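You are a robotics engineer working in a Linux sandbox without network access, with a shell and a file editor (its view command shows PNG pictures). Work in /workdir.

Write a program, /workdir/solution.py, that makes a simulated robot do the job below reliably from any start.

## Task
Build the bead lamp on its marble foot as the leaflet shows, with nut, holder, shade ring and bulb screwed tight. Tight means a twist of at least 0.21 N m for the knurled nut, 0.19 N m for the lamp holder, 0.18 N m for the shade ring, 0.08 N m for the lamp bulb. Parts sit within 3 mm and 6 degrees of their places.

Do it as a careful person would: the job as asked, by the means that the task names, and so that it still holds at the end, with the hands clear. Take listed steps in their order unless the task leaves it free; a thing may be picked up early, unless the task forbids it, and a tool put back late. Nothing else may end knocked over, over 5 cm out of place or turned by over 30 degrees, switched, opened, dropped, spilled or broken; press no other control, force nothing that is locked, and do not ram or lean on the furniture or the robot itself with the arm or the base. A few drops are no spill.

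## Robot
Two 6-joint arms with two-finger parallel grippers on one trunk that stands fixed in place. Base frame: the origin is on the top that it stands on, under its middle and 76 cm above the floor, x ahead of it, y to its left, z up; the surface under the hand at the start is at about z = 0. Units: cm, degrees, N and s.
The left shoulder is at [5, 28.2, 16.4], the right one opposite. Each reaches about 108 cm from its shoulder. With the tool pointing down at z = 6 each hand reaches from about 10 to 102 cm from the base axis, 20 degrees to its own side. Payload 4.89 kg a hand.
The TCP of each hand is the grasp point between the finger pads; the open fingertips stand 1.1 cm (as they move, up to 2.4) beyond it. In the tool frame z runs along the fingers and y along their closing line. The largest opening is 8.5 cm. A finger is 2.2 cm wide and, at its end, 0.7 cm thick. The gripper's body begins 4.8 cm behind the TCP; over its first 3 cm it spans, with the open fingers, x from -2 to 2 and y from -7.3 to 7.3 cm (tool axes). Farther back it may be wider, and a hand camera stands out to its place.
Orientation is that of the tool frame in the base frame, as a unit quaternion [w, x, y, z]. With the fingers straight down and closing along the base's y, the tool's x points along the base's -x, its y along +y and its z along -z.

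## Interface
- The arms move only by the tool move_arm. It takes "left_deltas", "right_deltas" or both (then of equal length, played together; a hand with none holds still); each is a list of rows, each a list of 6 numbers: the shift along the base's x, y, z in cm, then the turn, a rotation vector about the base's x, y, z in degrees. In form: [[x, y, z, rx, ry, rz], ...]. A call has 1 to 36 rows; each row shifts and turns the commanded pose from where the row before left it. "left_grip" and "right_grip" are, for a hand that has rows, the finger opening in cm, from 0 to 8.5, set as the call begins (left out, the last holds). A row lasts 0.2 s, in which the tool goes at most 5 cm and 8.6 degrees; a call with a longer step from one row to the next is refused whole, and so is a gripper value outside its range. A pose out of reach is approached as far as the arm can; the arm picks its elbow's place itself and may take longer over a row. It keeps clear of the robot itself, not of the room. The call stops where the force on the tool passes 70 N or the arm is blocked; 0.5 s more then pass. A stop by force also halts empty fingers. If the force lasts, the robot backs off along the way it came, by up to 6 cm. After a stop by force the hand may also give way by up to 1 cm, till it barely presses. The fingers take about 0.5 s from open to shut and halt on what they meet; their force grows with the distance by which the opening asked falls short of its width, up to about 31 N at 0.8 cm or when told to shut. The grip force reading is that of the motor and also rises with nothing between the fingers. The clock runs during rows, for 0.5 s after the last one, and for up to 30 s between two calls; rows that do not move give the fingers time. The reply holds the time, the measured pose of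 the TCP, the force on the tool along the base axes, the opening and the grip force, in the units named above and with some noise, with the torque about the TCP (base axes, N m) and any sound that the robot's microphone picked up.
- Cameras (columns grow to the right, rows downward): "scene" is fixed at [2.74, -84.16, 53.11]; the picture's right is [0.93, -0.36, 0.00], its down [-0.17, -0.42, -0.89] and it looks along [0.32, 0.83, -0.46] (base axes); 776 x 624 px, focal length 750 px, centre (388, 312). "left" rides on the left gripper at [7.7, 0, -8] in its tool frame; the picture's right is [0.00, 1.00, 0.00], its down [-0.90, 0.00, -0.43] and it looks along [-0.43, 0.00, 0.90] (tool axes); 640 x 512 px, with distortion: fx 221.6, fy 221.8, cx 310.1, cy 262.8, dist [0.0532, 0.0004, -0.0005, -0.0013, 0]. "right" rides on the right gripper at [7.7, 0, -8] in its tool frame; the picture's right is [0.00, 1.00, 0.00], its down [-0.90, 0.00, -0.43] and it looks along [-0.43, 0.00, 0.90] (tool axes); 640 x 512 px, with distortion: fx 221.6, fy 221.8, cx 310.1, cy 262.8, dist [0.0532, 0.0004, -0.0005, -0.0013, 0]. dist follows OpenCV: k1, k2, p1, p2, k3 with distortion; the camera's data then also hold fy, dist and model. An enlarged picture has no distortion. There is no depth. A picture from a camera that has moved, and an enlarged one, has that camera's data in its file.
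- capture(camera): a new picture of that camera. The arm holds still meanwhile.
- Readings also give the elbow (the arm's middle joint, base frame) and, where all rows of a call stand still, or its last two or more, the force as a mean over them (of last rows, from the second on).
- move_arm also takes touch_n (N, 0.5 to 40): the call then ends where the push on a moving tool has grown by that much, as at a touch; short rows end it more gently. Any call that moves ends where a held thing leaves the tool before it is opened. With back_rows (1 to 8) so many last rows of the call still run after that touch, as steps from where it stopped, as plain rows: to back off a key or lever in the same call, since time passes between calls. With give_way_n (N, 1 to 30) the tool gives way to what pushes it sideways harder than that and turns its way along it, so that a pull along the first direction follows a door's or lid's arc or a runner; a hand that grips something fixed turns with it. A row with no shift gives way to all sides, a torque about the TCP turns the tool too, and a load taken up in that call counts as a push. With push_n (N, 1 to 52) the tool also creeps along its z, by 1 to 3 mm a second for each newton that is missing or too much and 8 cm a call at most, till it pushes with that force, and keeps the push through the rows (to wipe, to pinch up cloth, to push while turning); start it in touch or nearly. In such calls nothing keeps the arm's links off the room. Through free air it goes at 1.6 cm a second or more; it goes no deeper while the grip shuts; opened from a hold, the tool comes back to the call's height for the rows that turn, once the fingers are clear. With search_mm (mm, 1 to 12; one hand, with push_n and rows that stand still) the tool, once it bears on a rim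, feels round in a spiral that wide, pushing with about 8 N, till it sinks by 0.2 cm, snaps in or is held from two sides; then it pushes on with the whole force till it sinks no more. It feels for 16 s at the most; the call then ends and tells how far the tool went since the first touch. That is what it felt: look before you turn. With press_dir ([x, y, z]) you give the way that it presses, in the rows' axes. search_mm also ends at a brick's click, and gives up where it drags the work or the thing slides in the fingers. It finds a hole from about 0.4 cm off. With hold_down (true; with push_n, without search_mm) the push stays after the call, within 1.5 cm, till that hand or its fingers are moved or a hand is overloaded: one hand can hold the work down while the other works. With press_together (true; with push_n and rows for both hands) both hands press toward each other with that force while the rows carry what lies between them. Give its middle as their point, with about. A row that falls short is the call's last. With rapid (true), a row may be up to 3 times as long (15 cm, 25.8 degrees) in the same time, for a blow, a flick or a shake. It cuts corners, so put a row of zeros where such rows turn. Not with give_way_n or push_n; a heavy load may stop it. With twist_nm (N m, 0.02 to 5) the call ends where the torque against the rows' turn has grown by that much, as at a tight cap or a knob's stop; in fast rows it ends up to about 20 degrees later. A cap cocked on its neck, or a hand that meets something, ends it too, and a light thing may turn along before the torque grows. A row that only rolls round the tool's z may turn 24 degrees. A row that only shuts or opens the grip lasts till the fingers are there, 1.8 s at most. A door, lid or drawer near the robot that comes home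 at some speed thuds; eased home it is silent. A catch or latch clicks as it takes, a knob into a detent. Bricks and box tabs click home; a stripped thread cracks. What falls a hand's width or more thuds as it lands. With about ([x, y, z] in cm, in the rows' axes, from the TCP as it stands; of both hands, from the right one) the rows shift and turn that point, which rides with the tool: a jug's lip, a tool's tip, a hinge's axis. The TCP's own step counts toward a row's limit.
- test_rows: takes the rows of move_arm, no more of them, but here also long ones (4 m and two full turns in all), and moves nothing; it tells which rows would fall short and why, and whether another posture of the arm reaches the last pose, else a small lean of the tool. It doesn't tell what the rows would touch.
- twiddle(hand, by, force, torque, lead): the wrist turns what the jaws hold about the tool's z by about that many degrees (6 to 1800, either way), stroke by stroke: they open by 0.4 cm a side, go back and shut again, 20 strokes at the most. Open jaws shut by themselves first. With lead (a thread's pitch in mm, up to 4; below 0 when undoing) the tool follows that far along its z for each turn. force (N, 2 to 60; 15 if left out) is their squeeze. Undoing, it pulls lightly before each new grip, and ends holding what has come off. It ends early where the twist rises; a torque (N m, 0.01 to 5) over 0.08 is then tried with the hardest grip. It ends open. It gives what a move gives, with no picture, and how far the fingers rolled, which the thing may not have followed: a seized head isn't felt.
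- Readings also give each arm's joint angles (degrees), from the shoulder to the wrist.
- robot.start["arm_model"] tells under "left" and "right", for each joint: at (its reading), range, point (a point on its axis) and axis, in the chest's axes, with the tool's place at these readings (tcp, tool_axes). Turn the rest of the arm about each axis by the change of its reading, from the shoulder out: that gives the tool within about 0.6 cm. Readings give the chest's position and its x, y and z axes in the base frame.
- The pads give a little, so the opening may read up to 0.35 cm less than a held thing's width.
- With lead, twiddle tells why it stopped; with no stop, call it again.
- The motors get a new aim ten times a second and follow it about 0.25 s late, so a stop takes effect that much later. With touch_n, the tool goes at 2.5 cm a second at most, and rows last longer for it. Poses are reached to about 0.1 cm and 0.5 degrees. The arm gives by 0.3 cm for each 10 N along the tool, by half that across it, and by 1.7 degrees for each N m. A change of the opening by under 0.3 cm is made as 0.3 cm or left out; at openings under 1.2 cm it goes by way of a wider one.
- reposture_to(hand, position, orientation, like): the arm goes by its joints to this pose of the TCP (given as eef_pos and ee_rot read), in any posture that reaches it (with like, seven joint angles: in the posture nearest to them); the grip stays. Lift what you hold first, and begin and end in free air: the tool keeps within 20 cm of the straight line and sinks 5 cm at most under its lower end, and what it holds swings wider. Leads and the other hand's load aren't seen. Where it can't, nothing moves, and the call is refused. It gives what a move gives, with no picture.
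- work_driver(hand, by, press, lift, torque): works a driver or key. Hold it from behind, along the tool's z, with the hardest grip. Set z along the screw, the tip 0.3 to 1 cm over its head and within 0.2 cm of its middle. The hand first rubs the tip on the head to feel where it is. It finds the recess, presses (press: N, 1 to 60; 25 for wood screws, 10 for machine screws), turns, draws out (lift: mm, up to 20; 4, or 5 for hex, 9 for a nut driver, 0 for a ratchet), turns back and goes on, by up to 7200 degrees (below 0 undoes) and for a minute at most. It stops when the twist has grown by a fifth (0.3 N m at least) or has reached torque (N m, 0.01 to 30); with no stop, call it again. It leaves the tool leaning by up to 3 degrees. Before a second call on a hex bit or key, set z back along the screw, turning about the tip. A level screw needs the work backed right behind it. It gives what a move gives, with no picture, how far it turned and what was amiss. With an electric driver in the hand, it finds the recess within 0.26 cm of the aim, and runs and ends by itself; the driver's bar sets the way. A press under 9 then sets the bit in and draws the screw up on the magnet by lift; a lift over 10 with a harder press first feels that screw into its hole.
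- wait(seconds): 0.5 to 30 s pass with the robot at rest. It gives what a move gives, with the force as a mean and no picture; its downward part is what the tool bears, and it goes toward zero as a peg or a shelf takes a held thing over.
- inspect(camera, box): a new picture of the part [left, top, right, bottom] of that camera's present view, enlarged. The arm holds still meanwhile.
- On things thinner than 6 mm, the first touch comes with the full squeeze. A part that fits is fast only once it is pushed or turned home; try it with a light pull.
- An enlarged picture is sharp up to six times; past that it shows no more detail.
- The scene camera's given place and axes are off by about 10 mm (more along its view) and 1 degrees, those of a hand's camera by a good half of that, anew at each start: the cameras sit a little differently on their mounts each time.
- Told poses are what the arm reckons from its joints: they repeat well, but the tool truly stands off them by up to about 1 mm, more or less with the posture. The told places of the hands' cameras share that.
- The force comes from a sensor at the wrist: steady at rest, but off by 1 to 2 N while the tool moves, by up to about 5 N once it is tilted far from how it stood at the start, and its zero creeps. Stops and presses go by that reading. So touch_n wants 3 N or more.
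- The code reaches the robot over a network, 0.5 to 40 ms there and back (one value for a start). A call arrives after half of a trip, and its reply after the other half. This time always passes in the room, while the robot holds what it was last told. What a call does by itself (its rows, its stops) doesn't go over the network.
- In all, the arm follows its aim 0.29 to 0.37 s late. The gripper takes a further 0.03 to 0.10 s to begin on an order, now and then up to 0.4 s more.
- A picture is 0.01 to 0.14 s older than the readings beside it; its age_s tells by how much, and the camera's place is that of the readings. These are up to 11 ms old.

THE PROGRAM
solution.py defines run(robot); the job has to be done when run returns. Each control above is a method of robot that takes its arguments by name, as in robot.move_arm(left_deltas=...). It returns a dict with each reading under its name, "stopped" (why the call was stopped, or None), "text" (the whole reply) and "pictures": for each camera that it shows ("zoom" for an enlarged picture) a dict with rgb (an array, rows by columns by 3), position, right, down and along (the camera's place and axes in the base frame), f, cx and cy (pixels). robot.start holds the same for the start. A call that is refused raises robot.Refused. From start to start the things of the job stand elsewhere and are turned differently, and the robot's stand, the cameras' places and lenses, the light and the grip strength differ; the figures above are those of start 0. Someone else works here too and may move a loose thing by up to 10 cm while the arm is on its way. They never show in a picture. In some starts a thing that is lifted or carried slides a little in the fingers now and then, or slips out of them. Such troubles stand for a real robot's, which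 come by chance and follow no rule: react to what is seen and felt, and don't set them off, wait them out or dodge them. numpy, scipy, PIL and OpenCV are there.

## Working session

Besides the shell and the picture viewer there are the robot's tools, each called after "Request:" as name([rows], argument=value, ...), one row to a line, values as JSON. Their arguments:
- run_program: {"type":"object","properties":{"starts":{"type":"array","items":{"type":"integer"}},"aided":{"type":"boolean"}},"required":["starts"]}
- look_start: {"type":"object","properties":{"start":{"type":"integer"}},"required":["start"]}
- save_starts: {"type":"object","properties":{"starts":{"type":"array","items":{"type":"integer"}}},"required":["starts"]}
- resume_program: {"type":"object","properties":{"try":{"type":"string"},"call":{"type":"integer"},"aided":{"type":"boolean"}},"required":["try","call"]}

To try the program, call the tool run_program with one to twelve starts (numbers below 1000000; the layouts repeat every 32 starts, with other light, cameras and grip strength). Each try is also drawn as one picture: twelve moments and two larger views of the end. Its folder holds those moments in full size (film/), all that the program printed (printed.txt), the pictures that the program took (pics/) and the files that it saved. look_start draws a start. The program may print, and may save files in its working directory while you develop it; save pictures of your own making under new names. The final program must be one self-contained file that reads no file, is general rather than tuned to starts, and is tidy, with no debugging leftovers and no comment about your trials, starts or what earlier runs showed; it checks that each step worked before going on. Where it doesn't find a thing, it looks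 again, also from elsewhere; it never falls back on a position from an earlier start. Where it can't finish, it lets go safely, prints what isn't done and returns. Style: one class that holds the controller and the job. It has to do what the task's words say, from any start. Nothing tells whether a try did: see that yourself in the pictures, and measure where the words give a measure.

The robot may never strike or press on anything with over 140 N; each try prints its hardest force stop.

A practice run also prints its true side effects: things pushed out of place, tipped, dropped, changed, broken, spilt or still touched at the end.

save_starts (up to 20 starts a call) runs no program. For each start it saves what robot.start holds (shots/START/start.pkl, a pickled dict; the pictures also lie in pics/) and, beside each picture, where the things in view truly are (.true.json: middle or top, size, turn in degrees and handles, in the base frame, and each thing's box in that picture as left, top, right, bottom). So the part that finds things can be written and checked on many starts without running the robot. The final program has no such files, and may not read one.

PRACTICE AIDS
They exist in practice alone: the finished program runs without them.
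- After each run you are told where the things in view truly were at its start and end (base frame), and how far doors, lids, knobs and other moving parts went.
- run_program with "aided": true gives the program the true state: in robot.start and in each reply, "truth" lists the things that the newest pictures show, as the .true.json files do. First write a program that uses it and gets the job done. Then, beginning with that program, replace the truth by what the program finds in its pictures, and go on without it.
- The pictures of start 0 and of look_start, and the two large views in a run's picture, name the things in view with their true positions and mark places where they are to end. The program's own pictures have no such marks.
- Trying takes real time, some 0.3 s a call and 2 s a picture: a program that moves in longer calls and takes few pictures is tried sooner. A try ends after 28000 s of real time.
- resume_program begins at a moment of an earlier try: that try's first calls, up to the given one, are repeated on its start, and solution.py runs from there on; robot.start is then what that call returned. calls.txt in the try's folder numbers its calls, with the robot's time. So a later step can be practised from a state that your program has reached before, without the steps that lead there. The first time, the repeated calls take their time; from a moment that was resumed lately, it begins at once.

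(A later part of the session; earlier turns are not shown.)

Request:
run_program(starts=[226,227,231,232,236,238,249,252,250,235], aided=true)

```text
start 226: the program ran to its end; ended at 1990 s after 1878 calls; force stops 0; side effects: none; picture: runs/037_start226/film.png
truly, at the start (base frame, cm): lamp collar middle [35.1, -13.9, 1.4], turned -95.0 degrees; oak bead middle [21.5, -22.9, 2.1], turned -95.0 degrees; lamp spacer middle [22.0, 11.2, 1.3], turned -95.0 degrees; teal bead middle [21.4, 5.0, 1.9], turned -95.0 degrees; lamp spacer middle [20.8, -1.4, 1.3], turned -95.0 degrees; red bead middle [27.4, 23.6, 1.3], turned 43.0 degrees; shade dish middle [20.6, -32.9, 1.4], turned -95.0 degrees; opal shade middle [36.2, -39.7, 4.2], turned 85.0 degrees; shade lid middle [34.0, -23.1, 2.2], turned -95.0 degrees; knurled nut middle [23.7, 29.3, 1.3], turned -95.0 degrees; lamp holder middle [20.0, 21.8, 2.4], turned 114.0 degrees; shade ring middle [18.7, -12.1, 1.6], turned -63.0 degrees; lamp bulb middle [25.5, -17.5, 2.0], turned -46.0 degrees; teapot lid middle [59.3, 20.6, 12.9], turned 105.0 degrees; teapot middle [59.4, 20.3, 5.9], turned 105.0 degrees; lid middle [65.6, 0.6, 10.7], turned 85.0 degrees
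truly, at the end (base frame, cm): lamp collar middle [31.0, -3.8, 2.3], turned 130.0 degrees; oak bead middle [31.1, -3.7, 4.2], turned -112.0 degrees; lamp spacer middle [31.0, -3.7, 5.9], turned -42.0 degrees; teal bead middle [31.1, -3.7, 7.5], turned -135.0 degrees; lamp spacer middle [31.0, -3.7, 9.0], turned -108.0 degrees; red bead middle [31.1, -3.7, 10.3], turned 31.0 degrees; shade dish middle [31.1, -3.8, 14.3], turned -101.0 degrees; opal shade middle [31.1, -3.8, 17.6], turned 143.0 degrees; shade lid middle [31.1, -3.7, 21.9], turned -95.0 degrees; knurled nut middle [31.0, -3.7, 11.7], turned -32.0 degrees
truly, parts that move: kettle lid turns from 0 (shut) to 82 (open) degrees: -0 at the start, -0 to -0 on the way, -0 at the end
   4.67] yaw-0 lean0>] -> [<lid [ 33.94 -22.97   2.15] t0.0 s0.59>, <v>]  TRUE d[-0.06  0.03 -0.05] t0
[1959|6880] close_on [<lid [ 33.94 -22.97   2.15] t0.0 s0.59>, <[ 33.94 -22.97   4.67] yaw-0 lean0>] -> True right o1.6 <lid [0.02 0.   2.53] t0.2 s0.59>
[1965|6894] sight_load [False] -> <lid [ 0.05 -0.01  2.53] t0.2 s0.65>  TRUE d[-0.03 -0.02 -0.04] t0
[1965|6896] spot [<shade [31.03 -3.89 17.6 ] t0.0 s0.00>] -> <shade [31.05 -3.82 17.6 ] t0.0 s0.79> 
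[1965|6896] sight_guide [lid] -> True [31.05 -3.82] TRUE d[-0.05 -0.02  0.  ] t0
[1973|6913] sight_load [] -> <lid [ 0.08 -0.01  2.53] t0.2 s0.64>  TRUE d[-0.09 -0.07  0.03] t0
[1973|6913] slip_on [lid] -> True 20.58
[1979|6928] spot [<lid [31.05 -3.82 21.9 ] t0.0 s0.00>] -> <lid [31.03 -3.76 21.9 ] t0.0 s0.58> 
[1982|6932] spot [<lid [31.05 -3.82 21.9 ] t0.0 s0.00>] -> <lid [31.02 -3.76 21.9 ] t0.0 s0.67> 
[1982|6932] in_place [lid] -> True <lid [31.02 -3.76 21.89] t0.5 s0.62> TRUE d[-0.08 -0.06 -0.01] t0
lid: done
cpu 153.724278637

start 227: the program ran to its end; ended at 1649 s after 997 calls; force stops 0; side effects: none; picture: runs/037_start227/film.png
truly, at the start (base frame, cm): lamp collar middle [44.6, -15.4, 1.3], turned 148.0 degrees; oak bead middle [34.4, -29.4, 2.1], turned 95.0 degrees; lamp spacer middle [18.2, 4.2, 1.1], turned -30.0 degrees; teal bead middle [25.3, 1.2, 1.9], turned -174.0 degrees; lamp spacer middle [21.0, -9.1, 1.3], turned -7.0 degrees; red bead middle [20.7, 15.4, 1.7], turned -84.0 degrees; shade dish middle [29.6, -39.9, 1.4], turned -84.0 degrees; opal shade middle [43.3, -44.4, 4.4], turned -113.0 degrees; shade lid middle [43.6, -27.0, 2.2], turned 85.0 degrees; knurled nut middle [20.0, 21.6, 1.3], turned -84.0 degrees; lamp holder middle [24.1, 6.9, 2.4], turned -112.0 degrees; shade ring middle [26.2, -27.3, 1.6], turned 89.0 degrees; lamp bulb middle [36.7, -18.5, 2.0], turned 63.0 degrees; teapot lid middle [56.6, 20.3, 12.9], turned 116.0 degrees; lid middle [66.9, 2.0, 10.7], turned 96.0 degrees; sugar bowl lid middle [52.1, -0.6, 7.6], turned 96.0 degrees
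truly, at the end (base frame, cm): lamp collar middle [33.7, -9.3, 2.3], turned 104.0 degrees; oak bead middle [33.7, -9.3, 4.2], turned 70.0 degrees; teal bead middle [33.7, -9.3, 7.5], turned -162.0 degrees; shade dish middle [33.8, -9.2, 14.3], turned -94.0 degrees; opal shade middle [33.8, -9.2, 17.6], turned -22.0 degrees; shade lid middle [33.8, -9.2, 21.9], turned 146.0 degrees; lamp bulb middle [33.8, -9.3, 16.6], turned -114.0 degrees
truly, parts that move: kettle lid turns from 0 (shut) to 82 (open) degrees: -0 at the start, -0 to -0 on the way, -0 at the end
43.7  -27.01   4.69] yaw-60 lean0>] -> [<lid [ 43.64 -26.92   2.15] t0.0 s0.60>, <v>]  TRUE d[ 0.14 -0.02 -0.05] t0
[1618|5278] close_on [<lid [ 43.64 -26.92   2.15] t0.0 s0.60>, <[ 43.64 -26.92   4.67] yaw-60 lean0>] -> True right o1.59 <lid [0.06 0.   2.52] t0.4 s0.60>
[1624|5296] sight_load [False] -> <lid [0.02 0.11 2.52] t0.4 s0.55>  TRUE d[0.01 0.12 0.02] t0
[1624|5299] spot [<shade [33.83 -9.16 17.6 ] t0.0 s0.00>] -> <shade [33.84 -9.16 17.6 ] t0.0 s0.79> 
[1624|5299] sight_guide [lid] -> True [33.84 -9.16] TRUE d[0.04 0.04 0.  ] t0
[1632|5319] sight_load [] -> <lid [-0.01  0.09  2.52] t0.4 s0.56>  TRUE d[0.1  0.04 0.01] t0
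[1632|5319] slip_on [lid] -> True 20.56
[1638|5338] spot [<lid [33.84 -9.16 21.9 ] t0.0 s0.00>] -> <lid [33.91 -9.13 21.9 ] t0.0 s0.60> 
[1641|5344] spot [<lid [33.84 -9.16 21.9 ] t0.0 s0.00>] -> <lid [33.9  -9.14 21.9 ] t0.0 s0.63> 
[1641|5344] in_place [lid] -> True <lid [33.9  -9.15 21.92] t0.7 s0.61> TRUE d[0.1  0.05 0.02] t0
lid: done
cpu 116.261809697

start 231: the program ran to its end; ended at 1864 s after 1849 calls; force stops 0; side effects: none; picture: runs/037_start231/film.png
truly, at the start (base frame, cm): lamp collar middle [36.2, -17.4, 1.4], turned -90.0 degrees; oak bead middle [23.5, -27.7, 2.1], turned -90.0 degrees; lamp spacer middle [24.4, 6.5, 1.1], turned 5.0 degrees; teal bead middle [20.7, 0.1, 1.9], turned -90.0 degrees; lamp spacer middle [18.8, -5.2, 1.3], turned 47.0 degrees; red bead middle [20.6, 18.3, 1.7], turned -90.0 degrees; shade dish middle [23.6, -37.7, 1.4], turned -90.0 degrees; opal shade middle [35.9, -41.6, 4.5], turned -73.0 degrees; shade lid middle [35.9, -26.6, 2.2], turned -90.0 degrees; knurled nut middle [20.6, 24.5, 1.3], turned -90.0 degrees; lamp holder middle [20.6, 12.1, 2.4], turned -90.0 degrees; shade ring middle [19.7, -21.4, 1.6], turned -7.0 degrees; lamp bulb middle [26.0, -22.4, 2.1], turned -120.0 degrees; lid middle [65.1, 0.0, 10.7], turned 90.0 degrees; teapot lid middle [56.9, 19.3, 12.9], turned 110.0 degrees; leaflet middle [56.8, -30.3, 13.3], turned -84.0 degrees
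truly, at the end (base frame, cm): lamp collar middle [31.1, -7.7, 2.3], turned 163.0 degrees; oak bead middle [31.1, -7.7, 4.2], turned 178.0 degrees; teal bead middle [31.1, -7.6, 7.5], turned -154.0 degrees; shade dish middle [31.1, -7.7, 14.3], turned -153.0 degrees; opal shade middle [31.1, -7.7, 17.6], turned -74.0 degrees; shade lid middle [31.1, -7.6, 21.9], turned -86.0 degrees
truly, parts that move: kettle lid turns from 0 (shut) to 82 (open) degrees: -0 at the start, -0 to -0 on the way, -0 at the end
ean0>] -> True right o1.6 <lid [0.07 0.   2.55] t0.4 s0.54>
[1839|5755] sight_load [False] -> <lid [ 0.08 -0.05  2.55] t0.4 s0.58>  TRUE d[0.01 0.02 0.07] t1
[1839|5758] spot [<shade [31.11 -7.63 17.6 ] t0.0 s0.00>] -> <shade [31.11 -7.68 17.6 ] t0.0 s0.75> 
[1839|5758] sight_guide [lid] -> True [31.11 -7.68] TRUE d[0.01 0.02 0.  ] t0
[1847|5776]   act move_arm right [31.19, -7.61, 24.55] F [0.7, 1.0, 1.4] Mz -0.01 o 1.55 stopped in row 16 (right hand): touch; the commanded pose now lies on the row's line, as far along as the tool got
[1847|5778] sight_load [] -> <lid [ 0.1  -0.04  2.55] t0.4 s0.55>  TRUE d[ 0.01 -0.06  0.1 ] t0
[1847|5778] slip_on [lid] -> True 20.65
[1853|5800] spot [<lid [31.11 -7.68 21.9 ] t0.0 s0.00>] -> <lid [31.18 -7.62 21.9 ] t0.0 s0.55> 
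[1856|5805] spot [<lid [31.11 -7.68 21.9 ] t0.0 s0.00>] -> <lid [31.13 -7.56 21.9 ] t0.0 s0.59> 
[1856|5805] in_place [lid] -> True <lid [31.12 -7.62 22.01] t0.2 s0.58> TRUE d[ 0.02 -0.02  0.11] t0
lid: done
cpu 164.98088901

start 232: the program ran to its end; ended at 1743 s after 1076 calls; force stops 0; side effects: none; picture: runs/037_start232/film.png
truly, at the start (base frame, cm): lamp collar middle [37.9, -7.2, 1.4], turned -83.0 degrees; oak bead middle [26.5, -18.9, 2.1], turned -83.0 degrees; teal bead middle [20.6, 8.4, 1.9], turned -83.0 degrees; lamp spacer middle [21.3, 2.0, 1.3], turned -83.0 degrees; red bead middle [17.5, 25.0, 1.7], turned 11.0 degrees; shade dish middle [27.7, -28.8, 1.4], turned -83.0 degrees; opal shade middle [41.0, -31.6, 4.5], turned 54.0 degrees; shade lid middle [38.7, -16.4, 2.2], turned -83.0 degrees; knurled nut middle [17.7, 32.7, 1.3], turned -83.0 degrees; lamp holder middle [20.3, 14.0, 2.4], turned 13.0 degrees; shade ring middle [23.3, -11.2, 1.6], turned -83.0 degrees; lamp bulb middle [30.0, -14.9, 2.1], turned -68.0 degrees; teapot lid middle [54.4, 31.6, 12.9], turned 117.0 degrees; lid middle [64.7, 13.3, 10.7], turned 97.0 degrees; teapot middle [54.5, 31.3, 5.9], turned 117.0 degrees; sugar bowl lid middle [49.9, 10.6, 7.6], turned 97.0 degrees
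truly, at the end (base frame, cm): lamp collar middle [31.8, 1.9, 2.3], turned -141.0 degrees; oak bead middle [31.8, 1.9, 4.2], turned -138.0 degrees; lamp spacer middle [31.8, 1.8, 5.9], turned 159.0 degrees; teal bead middle [31.8, 1.9, 7.5], turned -41.0 degrees; lamp spacer middle [31.8, 1.9, 9.0], turned -103.0 degrees; red bead middle [31.7, 1.9, 10.3], turned -1.0 degrees; shade dish middle [31.8, 1.9, 14.3], turned -87.0 degrees; opal shade middle [31.7, 1.9, 17.6], turned 55.0 degrees; shade lid middle [31.7, 1.8, 21.9], turned -83.0 degrees; knurled nut middle [31.8, 1.9, 11.7], turned -11.0 degrees; lamp bulb middle [31.8, 1.9, 16.6], turned 35.0 degrees
truly, parts that move: kettle lid turns from 0 (shut) to 82 (open) degrees: -0 at the start, -0 to -0 on the way, -0 at the end
15.44   4.67] yaw-0 lean0>] -> [<lid [ 38.41 -15.36   2.15] t0.0 s0.55>, <v>]  TRUE d[ 0.01  0.04 -0.05] t0
[1711|5830] close_on [<lid [ 38.41 -15.36   2.15] t0.0 s0.55>, <[ 38.41 -15.36   4.67] yaw-0 lean0>] -> True right o1.55 <lid [0.04 0.   2.54] t0.5 s0.55>
[1718|5847] sight_load [False] -> <lid [-0.04  0.03  2.54] t0.5 s0.62>  TRUE d[ 0.1  -0.01 -0.04] t0
[1718|5850] spot [<shade [31.79  1.86 17.6 ] t0.0 s0.00>] -> <shade [31.79  1.87 17.6 ] t0.0 s0.76> 
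[1718|5850] sight_guide [lid] -> True [31.79  1.87] TRUE d[ 0.09 -0.03  0.  ] t0
[1726|5871] sight_load [] -> <lid [-0.03  0.02  2.54] t0.5 s0.56>  TRUE d[0.13 0.06 0.01] t0
[1726|5871] slip_on [lid] -> True 20.56
[1732|5889] spot [<lid [31.79  1.87 21.9 ] t0.0 s0.00>] -> <lid [31.72  1.81 21.9 ] t0.0 s0.56> 
[1734|5893] spot [<lid [31.79  1.87 21.9 ] t0.0 s0.00>] -> <lid [31.75  1.87 21.9 ] t0.0 s0.62> 
[1734|5894] in_place [lid] -> True <lid [31.75  1.86 21.91] t0.9 s0.59> TRUE d[0.05 0.06 0.01] t0
lid: done
cpu 137.505229426

start 236: the program ran to its end; ended at 2127 s after 1553 calls; force stops 1, the hardest at 70 N; side effects: none; picture: runs/037_start236/film.png
truly, at the start (base frame, cm): lamp collar middle [40.8, -14.2, 1.4], turned 89.0 degrees; oak bead middle [25.0, -23.4, 2.1], turned -94.0 degrees; lamp spacer middle [26.2, 11.5, 0.9], turned -177.0 degrees; teal bead middle [21.7, 4.9, 1.9], turned -91.0 degrees; lamp spacer middle [21.6, -1.6, 1.3], turned -91.0 degrees; red bead middle [24.6, 19.7, 1.7], turned 145.0 degrees; shade dish middle [24.3, -33.3, 1.4], turned -94.0 degrees; opal shade middle [36.6, -34.5, 4.5], turned -94.0 degrees; shade lid middle [37.5, -23.3, 2.2], turned -94.0 degrees; knurled nut middle [21.9, 29.3, 1.3], turned -91.0 degrees; lamp holder middle [21.3, 13.4, 2.4], turned 6.0 degrees; lamp bulb middle [28.8, -17.2, 2.1], turned 169.0 degrees; teapot lid middle [58.1, 23.6, 12.9], turned 109.0 degrees; lid middle [66.1, 4.2, 10.7], turned 89.0 degrees; leaflet middle [56.6, -25.8, 13.3], turned -89.0 degrees; sugar bowl lid middle [51.1, 3.4, 7.6], turned 89.0 degrees
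truly, at the end (base frame, cm): lamp collar middle [32.1, -3.0, 2.3], turned 137.0 degrees; oak bead middle [32.0, -3.0, 4.2], turned -133.0 degrees; lamp spacer middle [32.0, -3.0, 9.0], turned 129.0 degrees; teal bead middle [32.0, -3.0, 7.5], turned -102.0 degrees; red bead middle [32.0, -3.0, 10.3], turned 118.0 degrees; shade dish middle [32.0, -3.0, 14.3], turned -81.0 degrees; opal shade middle [31.9, -3.0, 17.6], turned -96.0 degrees; shade lid middle [31.9, -3.0, 21.9], turned -50.0 degrees
truly, parts that move: kettle lid turns from 0 (shut) to 82 (open) degrees: -0 at the start, -0 to -0 on the way, -0 at the end
 2.52] t0.3 s0.58>
[2102|6850] sight_load [False] -> <lid [-0.   -0.04  2.52] t0.3 s0.63>  TRUE d[ 0.11 -0.06 -0.  ] t0
[2102|6853] spot [<shade [32.   -3.05 17.6 ] t0.0 s0.00>] -> <shade [32.01 -3.03 17.6 ] t0.0 s0.80> 
[2102|6853] sight_guide [lid] -> True [32.01 -3.03] TRUE d[ 0.11 -0.03  0.  ] t0
[2110|6871]   act move_arm right [32.02, -2.98, 24.43] F [-0.2, 0.7, 1.2] Mz 0.01 o 1.59 stops so far: 1, the hardest at 70 N stopped in row 16 (right hand): touch; the commanded pose now lies on the row's line, as far along as the tool got
[2110|6872] sight_load [] -> <lid [-0.04 -0.05  2.52] t0.3 s0.59>  TRUE d[ 0.16 -0.03  0.01] t0
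[2110|6872] slip_on [lid] -> True 20.56
[2116|6889] spot [<lid [32.01 -3.03 21.9 ] t0.0 s0.00>] -> <lid [32.03 -3.01 21.9 ] t0.0 s0.58> 
[2118|6894] spot [<lid [32.01 -3.03 21.9 ] t0.0 s0.00>] -> <lid [32.01 -2.97 21.9 ] t0.0 s0.64> 
[2118|6894] in_place [lid] -> True <lid [32.   -2.99 21.95] t0.4 s0.62> TRUE d[0.1  0.01 0.05] t0
lid: done
cpu 178.993949371

start 238: the program ran to its end; ended at 1753 s after 2289 calls; force stops 0; side effects: none; picture: runs/037_start238/film.png
truly, at the start (base frame, cm): lamp collar middle [39.7, -21.4, 1.4], turned 57.0 degrees; oak bead middle [19.2, -30.1, 2.1], turned -64.0 degrees; lamp spacer middle [20.4, 2.3, 1.3], turned 145.0 degrees; teal bead middle [22.3, -3.2, 1.9], turned -98.0 degrees; lamp spacer middle [17.7, -9.3, 1.1], turned -90.0 degrees; red bead middle [25.0, 14.8, 1.7], turned -98.0 degrees; shade dish middle [19.4, -41.0, 1.4], turned -98.0 degrees; opal shade middle [33.9, -43.9, 4.5], turned -73.0 degrees; shade lid middle [33.3, -31.9, 2.2], turned -98.0 degrees; knurled nut middle [27.0, 2.3, 1.1], turned -99.0 degrees; lamp holder middle [30.0, 19.5, 2.2], turned 89.0 degrees; shade ring middle [19.8, -22.9, 1.6], turned -98.0 degrees; lamp bulb middle [27.2, -25.4, 2.1], turned -8.0 degrees; sugar bowl lid middle [51.2, -8.8, 7.6], turned 82.0 degrees; lid middle [66.2, -10.0, 10.7], turned 82.0 degrees; sugar bowl middle [51.2, -8.8, 3.3], turned 82.0 degrees
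truly, at the end (base frame, cm): lamp collar middle [31.4, -12.5, 2.3], turned 78.0 degrees; oak bead middle [31.4, -12.5, 4.2], turned -133.0 degrees; teal bead middle [31.4, -12.5, 7.5], turned -25.0 degrees; red bead middle [31.4, -12.5, 10.3], turned -170.0 degrees; shade dish middle [31.4, -12.5, 14.3], turned 179.0 degrees; opal shade middle [31.4, -12.4, 17.6], turned -74.0 degrees; shade lid middle [31.4, -12.4, 21.9], turned -98.0 degrees; knurled nut middle [31.4, -12.5, 11.7], turned 2.0 degrees; lamp holder middle [31.4, -12.5, 14.1], turned -13.0 degrees; lamp bulb middle [31.4, -12.5, 16.6], turned -71.0 degrees
> [<lid [ 33.33 -31.95   2.15] t0.0 s0.57>, <v>]  TRUE d[ 0.03 -0.05 -0.05] t0
[1723|5581] close_on [<lid [ 33.33 -31.95   2.15] t0.0 s0.57>, <[ 33.33 -31.95   4.67] yaw-0 lean0>] -> True right o1.56 <lid [-0.04  0.    2.5 ] t0.1 s0.57>
[1729|5598] sight_load [False] -> <lid [-0.05 -0.03  2.5 ] t0.1 s0.59>  TRUE d[ 0.06 -0.05 -0.06] t0
[1729|5601] spot [<shade [ 31.46 -12.43  17.6 ] t0.0 s0.00>] -> <shade [ 31.43 -12.45  17.6 ] t0.0 s0.78> 
[1729|5601] sight_guide [lid] -> True [ 31.43 -12.45] TRUE d[ 0.03 -0.05  0.  ] t0
[1737|5621] sight_load [] -> <lid [-0.08 -0.02  2.5 ] t0.1 s0.62>  TRUE d[ 0.07 -0.03  0.02] t0
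[1737|5621] slip_on [lid] -> True 20.57
[1743|5639] spot [<lid [ 31.43 -12.45  21.9 ] t0.0 s0.00>] -> <lid [ 31.49 -12.4   21.9 ] t0.0 s0.54> 
[1745|5645] spot [<lid [ 31.43 -12.45  21.9 ] t0.0 s0.00>] -> <lid [ 31.5  -12.37  21.9 ] t0.0 s0.64> 
[1745|5645] in_place [lid] -> True <lid [ 31.49 -12.37  21.91] t0.0 s0.59> TRUE d[0.09 0.03 0.01] t0
lid: done
cpu 166.143779669

start 249: the program ran to its end; ended at 2971 s after 2039 calls; force stops 0; side effects: none; picture: runs/037_start249/film.png
truly, at the start (base frame, cm): lamp collar middle [44.0, -5.9, 1.2], turned 9.0 degrees; oak bead middle [27.9, -17.2, 2.1], turned 177.0 degrees; lamp spacer middle [24.5, 15.6, 1.3], turned -92.0 degrees; teal bead middle [24.4, 9.4, 1.9], turned -92.0 degrees; lamp spacer middle [24.2, 2.9, 1.3], turned -92.0 degrees; red bead middle [20.6, 24.9, 1.3], turned -74.0 degrees; shade dish middle [26.1, -28.5, 1.4], turned -92.0 degrees; opal shade middle [38.4, -29.0, 4.5], turned -92.0 degrees; shade lid middle [38.7, -17.8, 2.2], turned -92.0 degrees; knurled nut middle [29.1, 27.6, 1.0], turned -96.0 degrees; lamp holder middle [27.5, 22.0, 2.4], turned 48.0 degrees; shade ring middle [24.2, -10.4, 1.6], turned -92.0 degrees; lamp bulb middle [34.6, -9.4, 2.1], turned 70.0 degrees; teapot lid middle [61.2, 27.4, 12.9], turned 108.0 degrees; lid middle [68.8, 7.9, 10.7], turned 88.0 degrees; teapot middle [61.3, 27.1, 5.9], turned 108.0 degrees
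truly, at the end (base frame, cm): lamp collar middle [34.4, 1.3, 2.3], turned 105.0 degrees; oak bead middle [34.5, 1.3, 4.2], turned -81.0 degrees; teal bead middle [34.4, 1.3, 7.5], turned -150.0 degrees; shade dish middle [34.5, 1.2, 14.3], turned -96.0 degrees; opal shade middle [34.4, 1.2, 17.6], turned -46.0 degrees; shade lid middle [34.4, 1.1, 21.9], turned -91.0 degrees
truly, parts that move: kettle lid turns from 0 (shut) to 82 (open) degrees: -0 at the start, -0 to -0 on the way, -0 at the end
   4.75] yaw-0 lean0>] -> [<lid [ 38.8  -17.89   2.15] t0.0 s0.57>, <v>]  TRUE d[ 0.1  -0.09 -0.05] t0
[2937|9618] close_on [<lid [ 38.8  -17.89   2.15] t0.0 s0.57>, <[ 38.8  -17.89   4.67] yaw-0 lean0>] -> True right o1.58 <lid [0.01 0.   2.62] t0.2 s0.57>
[2944|9633] sight_load [False] -> <lid [-0.06 -0.01  2.62] t0.2 s0.60>  TRUE d[ 0.12 -0.05 -0.06] t0
[2944|9635] spot [<shade [34.39  1.13 17.6 ] t0.0 s0.00>] -> <shade [34.45  1.14 17.6 ] t0.0 s0.78> 
[2944|9635] sight_guide [lid] -> True [34.45  1.14] TRUE d[ 0.05 -0.06  0.  ] t0
[2954|9661] sight_load [] -> <lid [-0.05 -0.05  2.62] t0.2 s0.60>  TRUE d[ 0.09 -0.   -0.01] t0
[2954|9661] slip_on [lid] -> True 20.54
[2960|9677] spot [<lid [34.45  1.14 21.9 ] t0.0 s0.00>] -> <lid [34.43  1.13 21.9 ] t0.0 s0.56> 
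[2962|9683] spot [<lid [34.45  1.14 21.9 ] t0.0 s0.00>] -> <lid [34.39  1.14 21.9 ] t0.0 s0.64> 
[2962|9683] in_place [lid] -> True <lid [34.39  1.15 21.9 ] t0.7 s0.59> TRUE d[-0.01  0.05  0.  ] t0
lid: done
cpu 185.25905813

start 252: the program ran to its end; ended at 1657 s after 1019 calls; force stops 0; side effects: none; picture: runs/037_start252/film.png
truly, at the start (base frame, cm): lamp collar middle [43.8, -7.4, 1.4], turned -80.0 degrees; oak bead middle [29.2, -19.2, 2.1], turned -80.0 degrees; lamp spacer middle [20.8, 13.8, 1.3], turned -80.0 degrees; teal bead middle [21.9, 7.7, 1.9], turned -80.0 degrees; lamp spacer middle [20.0, -1.5, 1.0], turned 112.0 degrees; red bead middle [18.8, 25.7, 1.7], turned -80.0 degrees; shade dish middle [30.9, -29.1, 1.4], turned -80.0 degrees; opal shade middle [47.2, -32.3, 4.2], turned 97.0 degrees; shade lid middle [43.3, -19.6, 2.2], turned -97.0 degrees; knurled nut middle [17.8, 31.8, 1.3], turned -80.0 degrees; lamp holder middle [19.9, 19.6, 2.4], turned -80.0 degrees; shade ring middle [25.6, -11.7, 1.6], turned -80.0 degrees; lamp bulb middle [36.2, -10.4, 2.1], turned 25.0 degrees; lid middle [65.7, 14.9, 10.7], turned 100.0 degrees; sugar bowl lid middle [51.1, 11.4, 7.6], turned 100.0 degrees; teapot lid middle [54.4, 32.6, 12.9], turned 120.0 degrees
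truly, at the end (base frame, cm): lamp collar middle [33.4, 1.7, 2.3], turned -47.0 degrees; oak bead middle [33.4, 1.7, 4.2], turned -47.0 degrees; lamp spacer middle [33.4, 1.7, 9.0], turned -106.0 degrees; teal bead middle [33.4, 1.8, 7.5], turned -30.0 degrees; lamp spacer middle [33.4, 1.7, 5.9], turned 29.0 degrees; red bead middle [33.4, 1.8, 10.3], turned -157.0 degrees; shade dish middle [33.4, 1.7, 14.3], turned -86.0 degrees; opal shade middle [33.3, 1.7, 17.6], turned 159.0 degrees; shade lid middle [33.3, 1.7, 21.9], turned -97.0 degrees; knurled nut middle [33.4, 1.7, 11.7], turned -24.0 degrees; lamp holder middle [33.4, 1.7, 14.1], turned 10.0 degrees; lamp bulb middle [33.4, 1.7, 16.6], turned -136.0 degrees
truly, parts that move: kettle lid turns from 0 (shut) to 82 (open) degrees: -0 at the start, -0 to -0 on the way, -0 at the end
27 -19.68   4.79] yaw-0 lean0>] -> [<lid [ 43.35 -19.69   2.15] t0.0 s0.56>, <v>]  TRUE d[ 0.05 -0.09 -0.05] t0
[1626|5730] close_on [<lid [ 43.35 -19.69   2.15] t0.0 s0.56>, <[ 43.35 -19.69   4.67] yaw-0 lean0>] -> True right o1.56 <lid [0.03 0.   2.52] t0.0 s0.56>
[1632|5744] sight_load [False] -> <lid [-0.06  0.05  2.52] t0.0 s0.59>  TRUE d[0.12 0.   0.03] t0
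[1632|5747] spot [<shade [33.38  1.67 17.6 ] t0.0 s0.00>] -> <shade [33.38  1.7  17.6 ] t0.0 s0.76> 
[1632|5747] sight_guide [lid] -> True [33.38  1.7 ] TRUE d[ 0.08 -0.    0.  ] t0
[1640|5766] sight_load [] -> <lid [-0.1   0.02  2.52] t0.0 s0.55>  TRUE d[0.14 0.02 0.01] t0
[1640|5766] slip_on [lid] -> True 20.56
[1646|5781] spot [<lid [33.38  1.7  21.9 ] t0.0 s0.00>] -> <lid [33.4  1.7 21.9] t0.0 s0.59> 
[1649|5787] spot [<lid [33.38  1.7  21.9 ] t0.0 s0.00>] -> <lid [33.4   1.73 21.9 ] t0.0 s0.62> 
[1649|5787] in_place [lid] -> True <lid [33.4   1.73 21.89] t0.7 s0.60> TRUE d[ 0.1   0.03 -0.01] t0
lid: done
cpu 127.75653743

start 250: the program ran to its end; ended at 2128 s after 1950 calls; force stops 0; side effects: none; picture: runs/037_start250/film.png
truly, at the start (base frame, cm): lamp collar middle [35.7, -18.5, 1.4], turned -97.0 degrees; oak bead middle [25.0, -26.7, 2.1], turned -44.0 degrees; lamp spacer middle [27.0, 7.0, 1.1], turned -27.0 degrees; teal bead middle [19.8, 1.9, 1.9], turned 13.0 degrees; lamp spacer middle [21.8, -5.6, 1.3], turned -97.0 degrees; red bead middle [24.7, 18.9, 1.7], turned -97.0 degrees; shade dish middle [22.3, -37.5, 1.4], turned 167.0 degrees; opal shade middle [33.0, -38.7, 4.5], turned -97.0 degrees; shade lid middle [34.3, -27.6, 2.2], turned -97.0 degrees; knurled nut middle [28.2, 24.9, 1.3], turned 143.0 degrees; lamp holder middle [24.0, 12.8, 2.4], turned -97.0 degrees; shade ring middle [20.6, -18.9, 1.6], turned -97.0 degrees; lamp bulb middle [28.0, -18.2, 3.6], turned -97.0 degrees; teapot lid middle [60.8, 15.4, 12.9], turned 103.0 degrees; lid middle [66.6, -4.8, 10.7], turned 83.0 degrees; sugar bowl lid middle [51.6, -4.0, 7.6], turned 83.0 degrees
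truly, at the end (base frame, cm): lamp collar middle [31.8, -8.2, 2.3], turned -75.0 degrees; oak bead middle [31.9, -8.2, 4.2], turned -79.0 degrees; teal bead middle [31.8, -8.1, 7.5], turned 7.0 degrees; shade dish middle [31.9, -8.2, 14.3], turned 160.0 degrees; opal shade middle [31.9, -8.2, 17.6], turned -97.0 degrees; shade lid middle [31.8, -8.3, 21.9], turned -111.0 degrees
51   4.8 ] yaw15 lean0>] -> [<lid [ 34.28 -27.5    2.15] t0.0 s0.53>, <v>]  TRUE d[-0.02  0.1  -0.05] t0
[2094|6752] close_on [<lid [ 34.28 -27.5    2.15] t0.0 s0.53>, <[ 34.28 -27.5    4.67] yaw15 lean0>] -> True right o1.59 <lid [0.03 0.   2.53] t0.3 s0.53>
[2101|6768] sight_load [False] -> <lid [0.   0.03 2.53] t0.3 s0.59>  TRUE d[-0.05  0.11 -0.04] t0
[2101|6770] spot [<shade [31.8  -8.16 17.6 ] t0.0 s0.00>] -> <shade [31.8  -8.15 17.6 ] t0.0 s0.75> 
[2101|6770] sight_guide [lid] -> True [31.8  -8.15] TRUE d[-0.1   0.05  0.  ] t0
[2111|6794] sight_load [] -> <lid [-0.02  0.07  2.53] t0.3 s0.54>  TRUE d[ 0.01  0.07 -0.01] t0
[2111|6794] slip_on [lid] -> True 20.54
[2118|6814] spot [<lid [31.8  -8.15 21.9 ] t0.0 s0.00>] -> <lid [31.74 -8.14 21.9 ] t0.0 s0.50> 
[2120|6818] spot [<lid [31.8  -8.15 21.9 ] t0.0 s0.00>] -> <lid [31.78 -8.14 21.9 ] t0.0 s0.60> 
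[2120|6818] in_place [lid] -> True <lid [31.78 -8.13 21.87] t0.3 s0.55> TRUE d[-0.02  0.17 -0.03] t0
lid: done
cpu 194.683215109

start 235: the program ran to its end; ended at 1957 s after 1153 calls; force stops 0; side effects: none; picture: runs/037_start235/film.png
truly, at the start (base frame, cm): lamp collar middle [38.6, -7.9, 1.4], turned -95.0 degrees; oak bead middle [25.1, -17.0, 2.1], turned -95.0 degrees; lamp spacer middle [30.0, 20.9, 0.9], turned 162.0 degrees; teal bead middle [24.9, 11.0, 1.9], turned -95.0 degrees; lamp spacer middle [24.3, 1.8, 1.1], turned -63.0 degrees; red bead middle [26.5, 29.1, 1.7], turned -95.0 degrees; shade dish middle [24.2, -26.9, 1.4], turned -95.0 degrees; opal shade middle [34.1, -34.4, 4.3], turned 139.0 degrees; shade lid middle [37.5, -17.1, 2.2], turned -95.0 degrees; knurled nut middle [27.0, 35.3, 1.3], turned -95.0 degrees; lamp holder middle [24.8, 22.9, 2.4], turned 158.0 degrees; shade ring middle [24.5, -10.4, 1.6], turned -175.0 degrees; lamp bulb middle [30.9, -8.0, 3.6], turned -95.0 degrees; kettle lid middle [58.6, 53.4, 21.5], turned to -0.0 degrees (shut 0.0, open 82.0); teapot lid middle [62.7, 26.7, 12.9], turned 105.0 degrees; teapot middle [62.8, 26.3, 5.9], turned 105.0 degrees
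truly, at the end (base frame, cm): oak bead middle [34.5, 2.2, 4.2], turned -136.0 degrees; teal bead middle [34.5, 2.3, 7.5], turned -106.0 degrees; shade dish middle [34.6, 2.3, 14.3], turned -84.0 degrees; opal shade middle [34.6, 2.3, 17.6], turned 39.0 degrees; shade lid middle [34.6, 2.3, 21.9], turned -80.0 degrees
truly, parts that move: kettle lid turns from 0 (shut) to 82 (open) degrees: -0 at the start, -0 to -0 on the way, -0 at the end
 -> True right o1.57 <lid [0.02 0.   2.54] t0.3 s0.55>
[1931|6719] sight_load [False] -> <lid [ 0.01 -0.07  2.54] t0.3 s0.59>  TRUE d[ 0.01 -0.02  0.05] t0
[1931|6722] spot [<shade [34.59  2.18 17.6 ] t0.0 s0.00>] -> <shade [34.61  2.22 17.6 ] t0.0 s0.77> 
[1931|6722] sight_guide [lid] -> True [34.61  2.22] TRUE d[ 0.01 -0.08  0.  ] t0
[1939|6740]   act move_arm right [34.65, 2.27, 24.47] F [0.3, 1.0, 0.6] Mz 0.02 o 1.57 stopped in row 16 (right hand): touch; the commanded pose now lies on the row's line, as far along as the tool got
[1939|6742] sight_load [] -> <lid [ 0.02 -0.06  2.54] t0.3 s0.60>  TRUE d[ 0.06 -0.1   0.03] t0
[1939|6742] slip_on [lid] -> True 20.58
[1946|6763] spot [<lid [34.61  2.22 21.9 ] t0.0 s0.00>] -> <lid [34.64  2.22 21.9 ] t0.0 s0.53> 
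[1948|6769] spot [<lid [34.61  2.22 21.9 ] t0.0 s0.00>] -> <lid [34.65  2.23 21.9 ] t0.0 s0.61> 
[1948|6769] in_place [lid] -> True <lid [34.65  2.23 21.9 ] t0.2 s0.58> TRUE d[ 0.05 -0.07 -0.  ] t0
lid: done
cpu 129.210586664
```

```bash
cd /workdir; grep -a -B12 -m1 "stops so far" runs/037_start236/printed.txt | cut -c1-220; echo ------; grep -a -n "Setback\|done\|bears\|not where\|INJECT\|inject\|slip" runs/037_start249/printed.txt | cut -c1-200 | head -60
```

```text
[154|431] in_place [collar] -> True <collar [32.11 -2.97  2.23] t0.7 s0.73> TRUE d[ 0.11 -0.07 -0.17] t0
collar: done
[159|440] examine [<oak bead [ 25.03 -23.44   2.08] t0.3 s0.40>, <[ 25.03 -23.44   2.9 ] yaw30 lean0>] -> [<oak bead [ 25.11 -23.4    2.1 ] t0.0 s0.64>, <v>]  TRUE d[ 0.11 -0.    0.  ] t0
[167|453] close_on [<oak bead [ 25.11 -23.4    2.1 ] t0.0 s0.64>, <[ 25.11 -23.4    2.92] yaw30 lean0>] -> True right o5.56 <oak bead [0.02 0.   0.77] t0.2 s0.64>
[173|468] sight_load [False] -> <oak bead [-0.08 -0.07  0.77] t0.2 s0.64>  TRUE d[ 0.19 -0.   -0.09] t0
[173|469] spot [<collar [32.09 -3.01  2.35] t0.0 s0.00>] -> <collar [32.07 -2.98  2.35] t0.0 s0.71> 
[173|469] sight_guide [oak bead] -> True [32. -3.] TRUE d[ 0.   -0.1  -0.05] t0
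[184|489] slip_on [oak bead] -> True 6.69
[190|498] spot [<oak bead [32.  -3.   4.2] t0.0 s0.00>] -> <oak bead [32.03 -2.98  4.2 ] t0.0 s0.68> 
[192|502] spot [<oak bead [32.  -3.   4.2] t0.0 s0.00>] -> <oak bead [32.01 -2.97  4.2 ] t0.0 s0.75> 
[192|502] in_place [oak bead] -> True <oak bead [32.   -2.98  4.26] t0.1 s0.72> TRUE d[-0.   -0.08  0.06] t0
oak bead: done
[195|507]   act move_arm right [30.57, -1.51, 15.22] F [-0.9, -0.8, 2.2] Mz -0.03 o 3.32 stops so far: 1, the hardest at 70 N stopped in row 9 (right hand): the force on the tool passed its limit at 70 N (the readings ar
------
8:INJECTED drop of collar [42.21 -4.42  8.08]
9:Setback: injected
24:Setback: the collar could not be picked up
37:Setback: the collar could not be picked up
50:Setback: the collar could not be picked up
63:Setback: the collar could not be picked up
76:Setback: the collar could not be picked up
88:[618|1504] slip_on [collar] -> True 6.18
92:collar: done
95:INJECTED drop of oak bead [ 28.57 -15.38   7.  ]
96:Setback: injected
104:[708|1666] slip_on [oak bead] -> True 6.68
108:oak bead: done
111:INJECTED drop of spacer [24.56 15.54  8.12]
112:Setback: injected
118:[775|1791] slip_on [spacer] -> True 6.21
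122:spacer: done
128:[813|1855] slip_on [teal bead] -> True 6.48
132:teal bead: done
138:The spacer is not where it was.
146:[924|2046] slip_on [spacer] -> True 8.64
150:spacer: done
153:INJECTED drop of red bead [21.7  22.74  8.06]
154:Setback: injected
162:[1014|2189] slip_on [red bead] -> True 9.53
166:red bead: done
171:INJECTED drop of nut [31.1  24.28  8.  ]
172:Setback: injected
201:-0.01 -0.06 -0.06 -0.05 -0.05 0.09 0.07 0.10 0.12 0.16 0.16 0.12 0.11 0.09 0.13 0.12 0.06 0.02 -0.02 -0.07 0.12 0.14 0.13 0.17 0.15 0.15 0.15 0.12 0.10 0.08 0.04 0.01 nut: bears a twist of 0.18 N 
203:-0.01 -0.00 0.07 0.07 0.05 0.02 -0.00 -0.06 0.04 0.09 0.16 0.15 0.14 0.16 0.19 0.12 0.11 0.03 0.04 -0.04 -0.02 -0.07 -0.08 0.02 0.02 0.07 0.18 0.17 0.18 0.20 0.15 0.17 nut: bears a twist of 0.21 N
205:0.00 0.03 0.12 0.13 0.12 0.11 0.08 -0.01 -0.02 -0.06 0.15 0.06 0.16 0.19 0.20 0.22 0.20 0.17 0.14 0.10 0.02 0.06 0.01 -0.08 -0.05 0.13 0.21 0.19 0.22 0.21 0.14 0.18 nut: bears a twist of 0.22 N m
207:-0.01 0.17 0.16 0.20 0.21 0.22 nut: bears a twist of 0.24 N m
211:nut: done
214:INJECTED drop of holder [28.2  20.26  8.29]
215:Setback: injected
240:-0.03 0.20 0.12 0.15 0.15 0.11 0.09 0.05 0.10 0.23 holder: bears a twist of 0.26 N m
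244:holder: done
251:[2292|7319] slip_on [dish] -> True 13.65
255:dish: done
272:-0.02 -0.02 0.15 0.22 0.15 0.21 0.19 0.15 0.13 0.01 0.07 0.03 0.12 0.20 0.14 0.24 ring: bears a twist of 0.26 N m
276:ring: done
285:Setback: the bulb could not be picked up
330:-0.02 0.06 0.09 0.09 bulb: bears a twist of 0.11 N m
334:bulb: done
341:[2914|9572] slip_on [shade] -> True 13.87
345:shade: done
352:[2954|9661] slip_on [lid] -> True 20.54
356:lid: done
```

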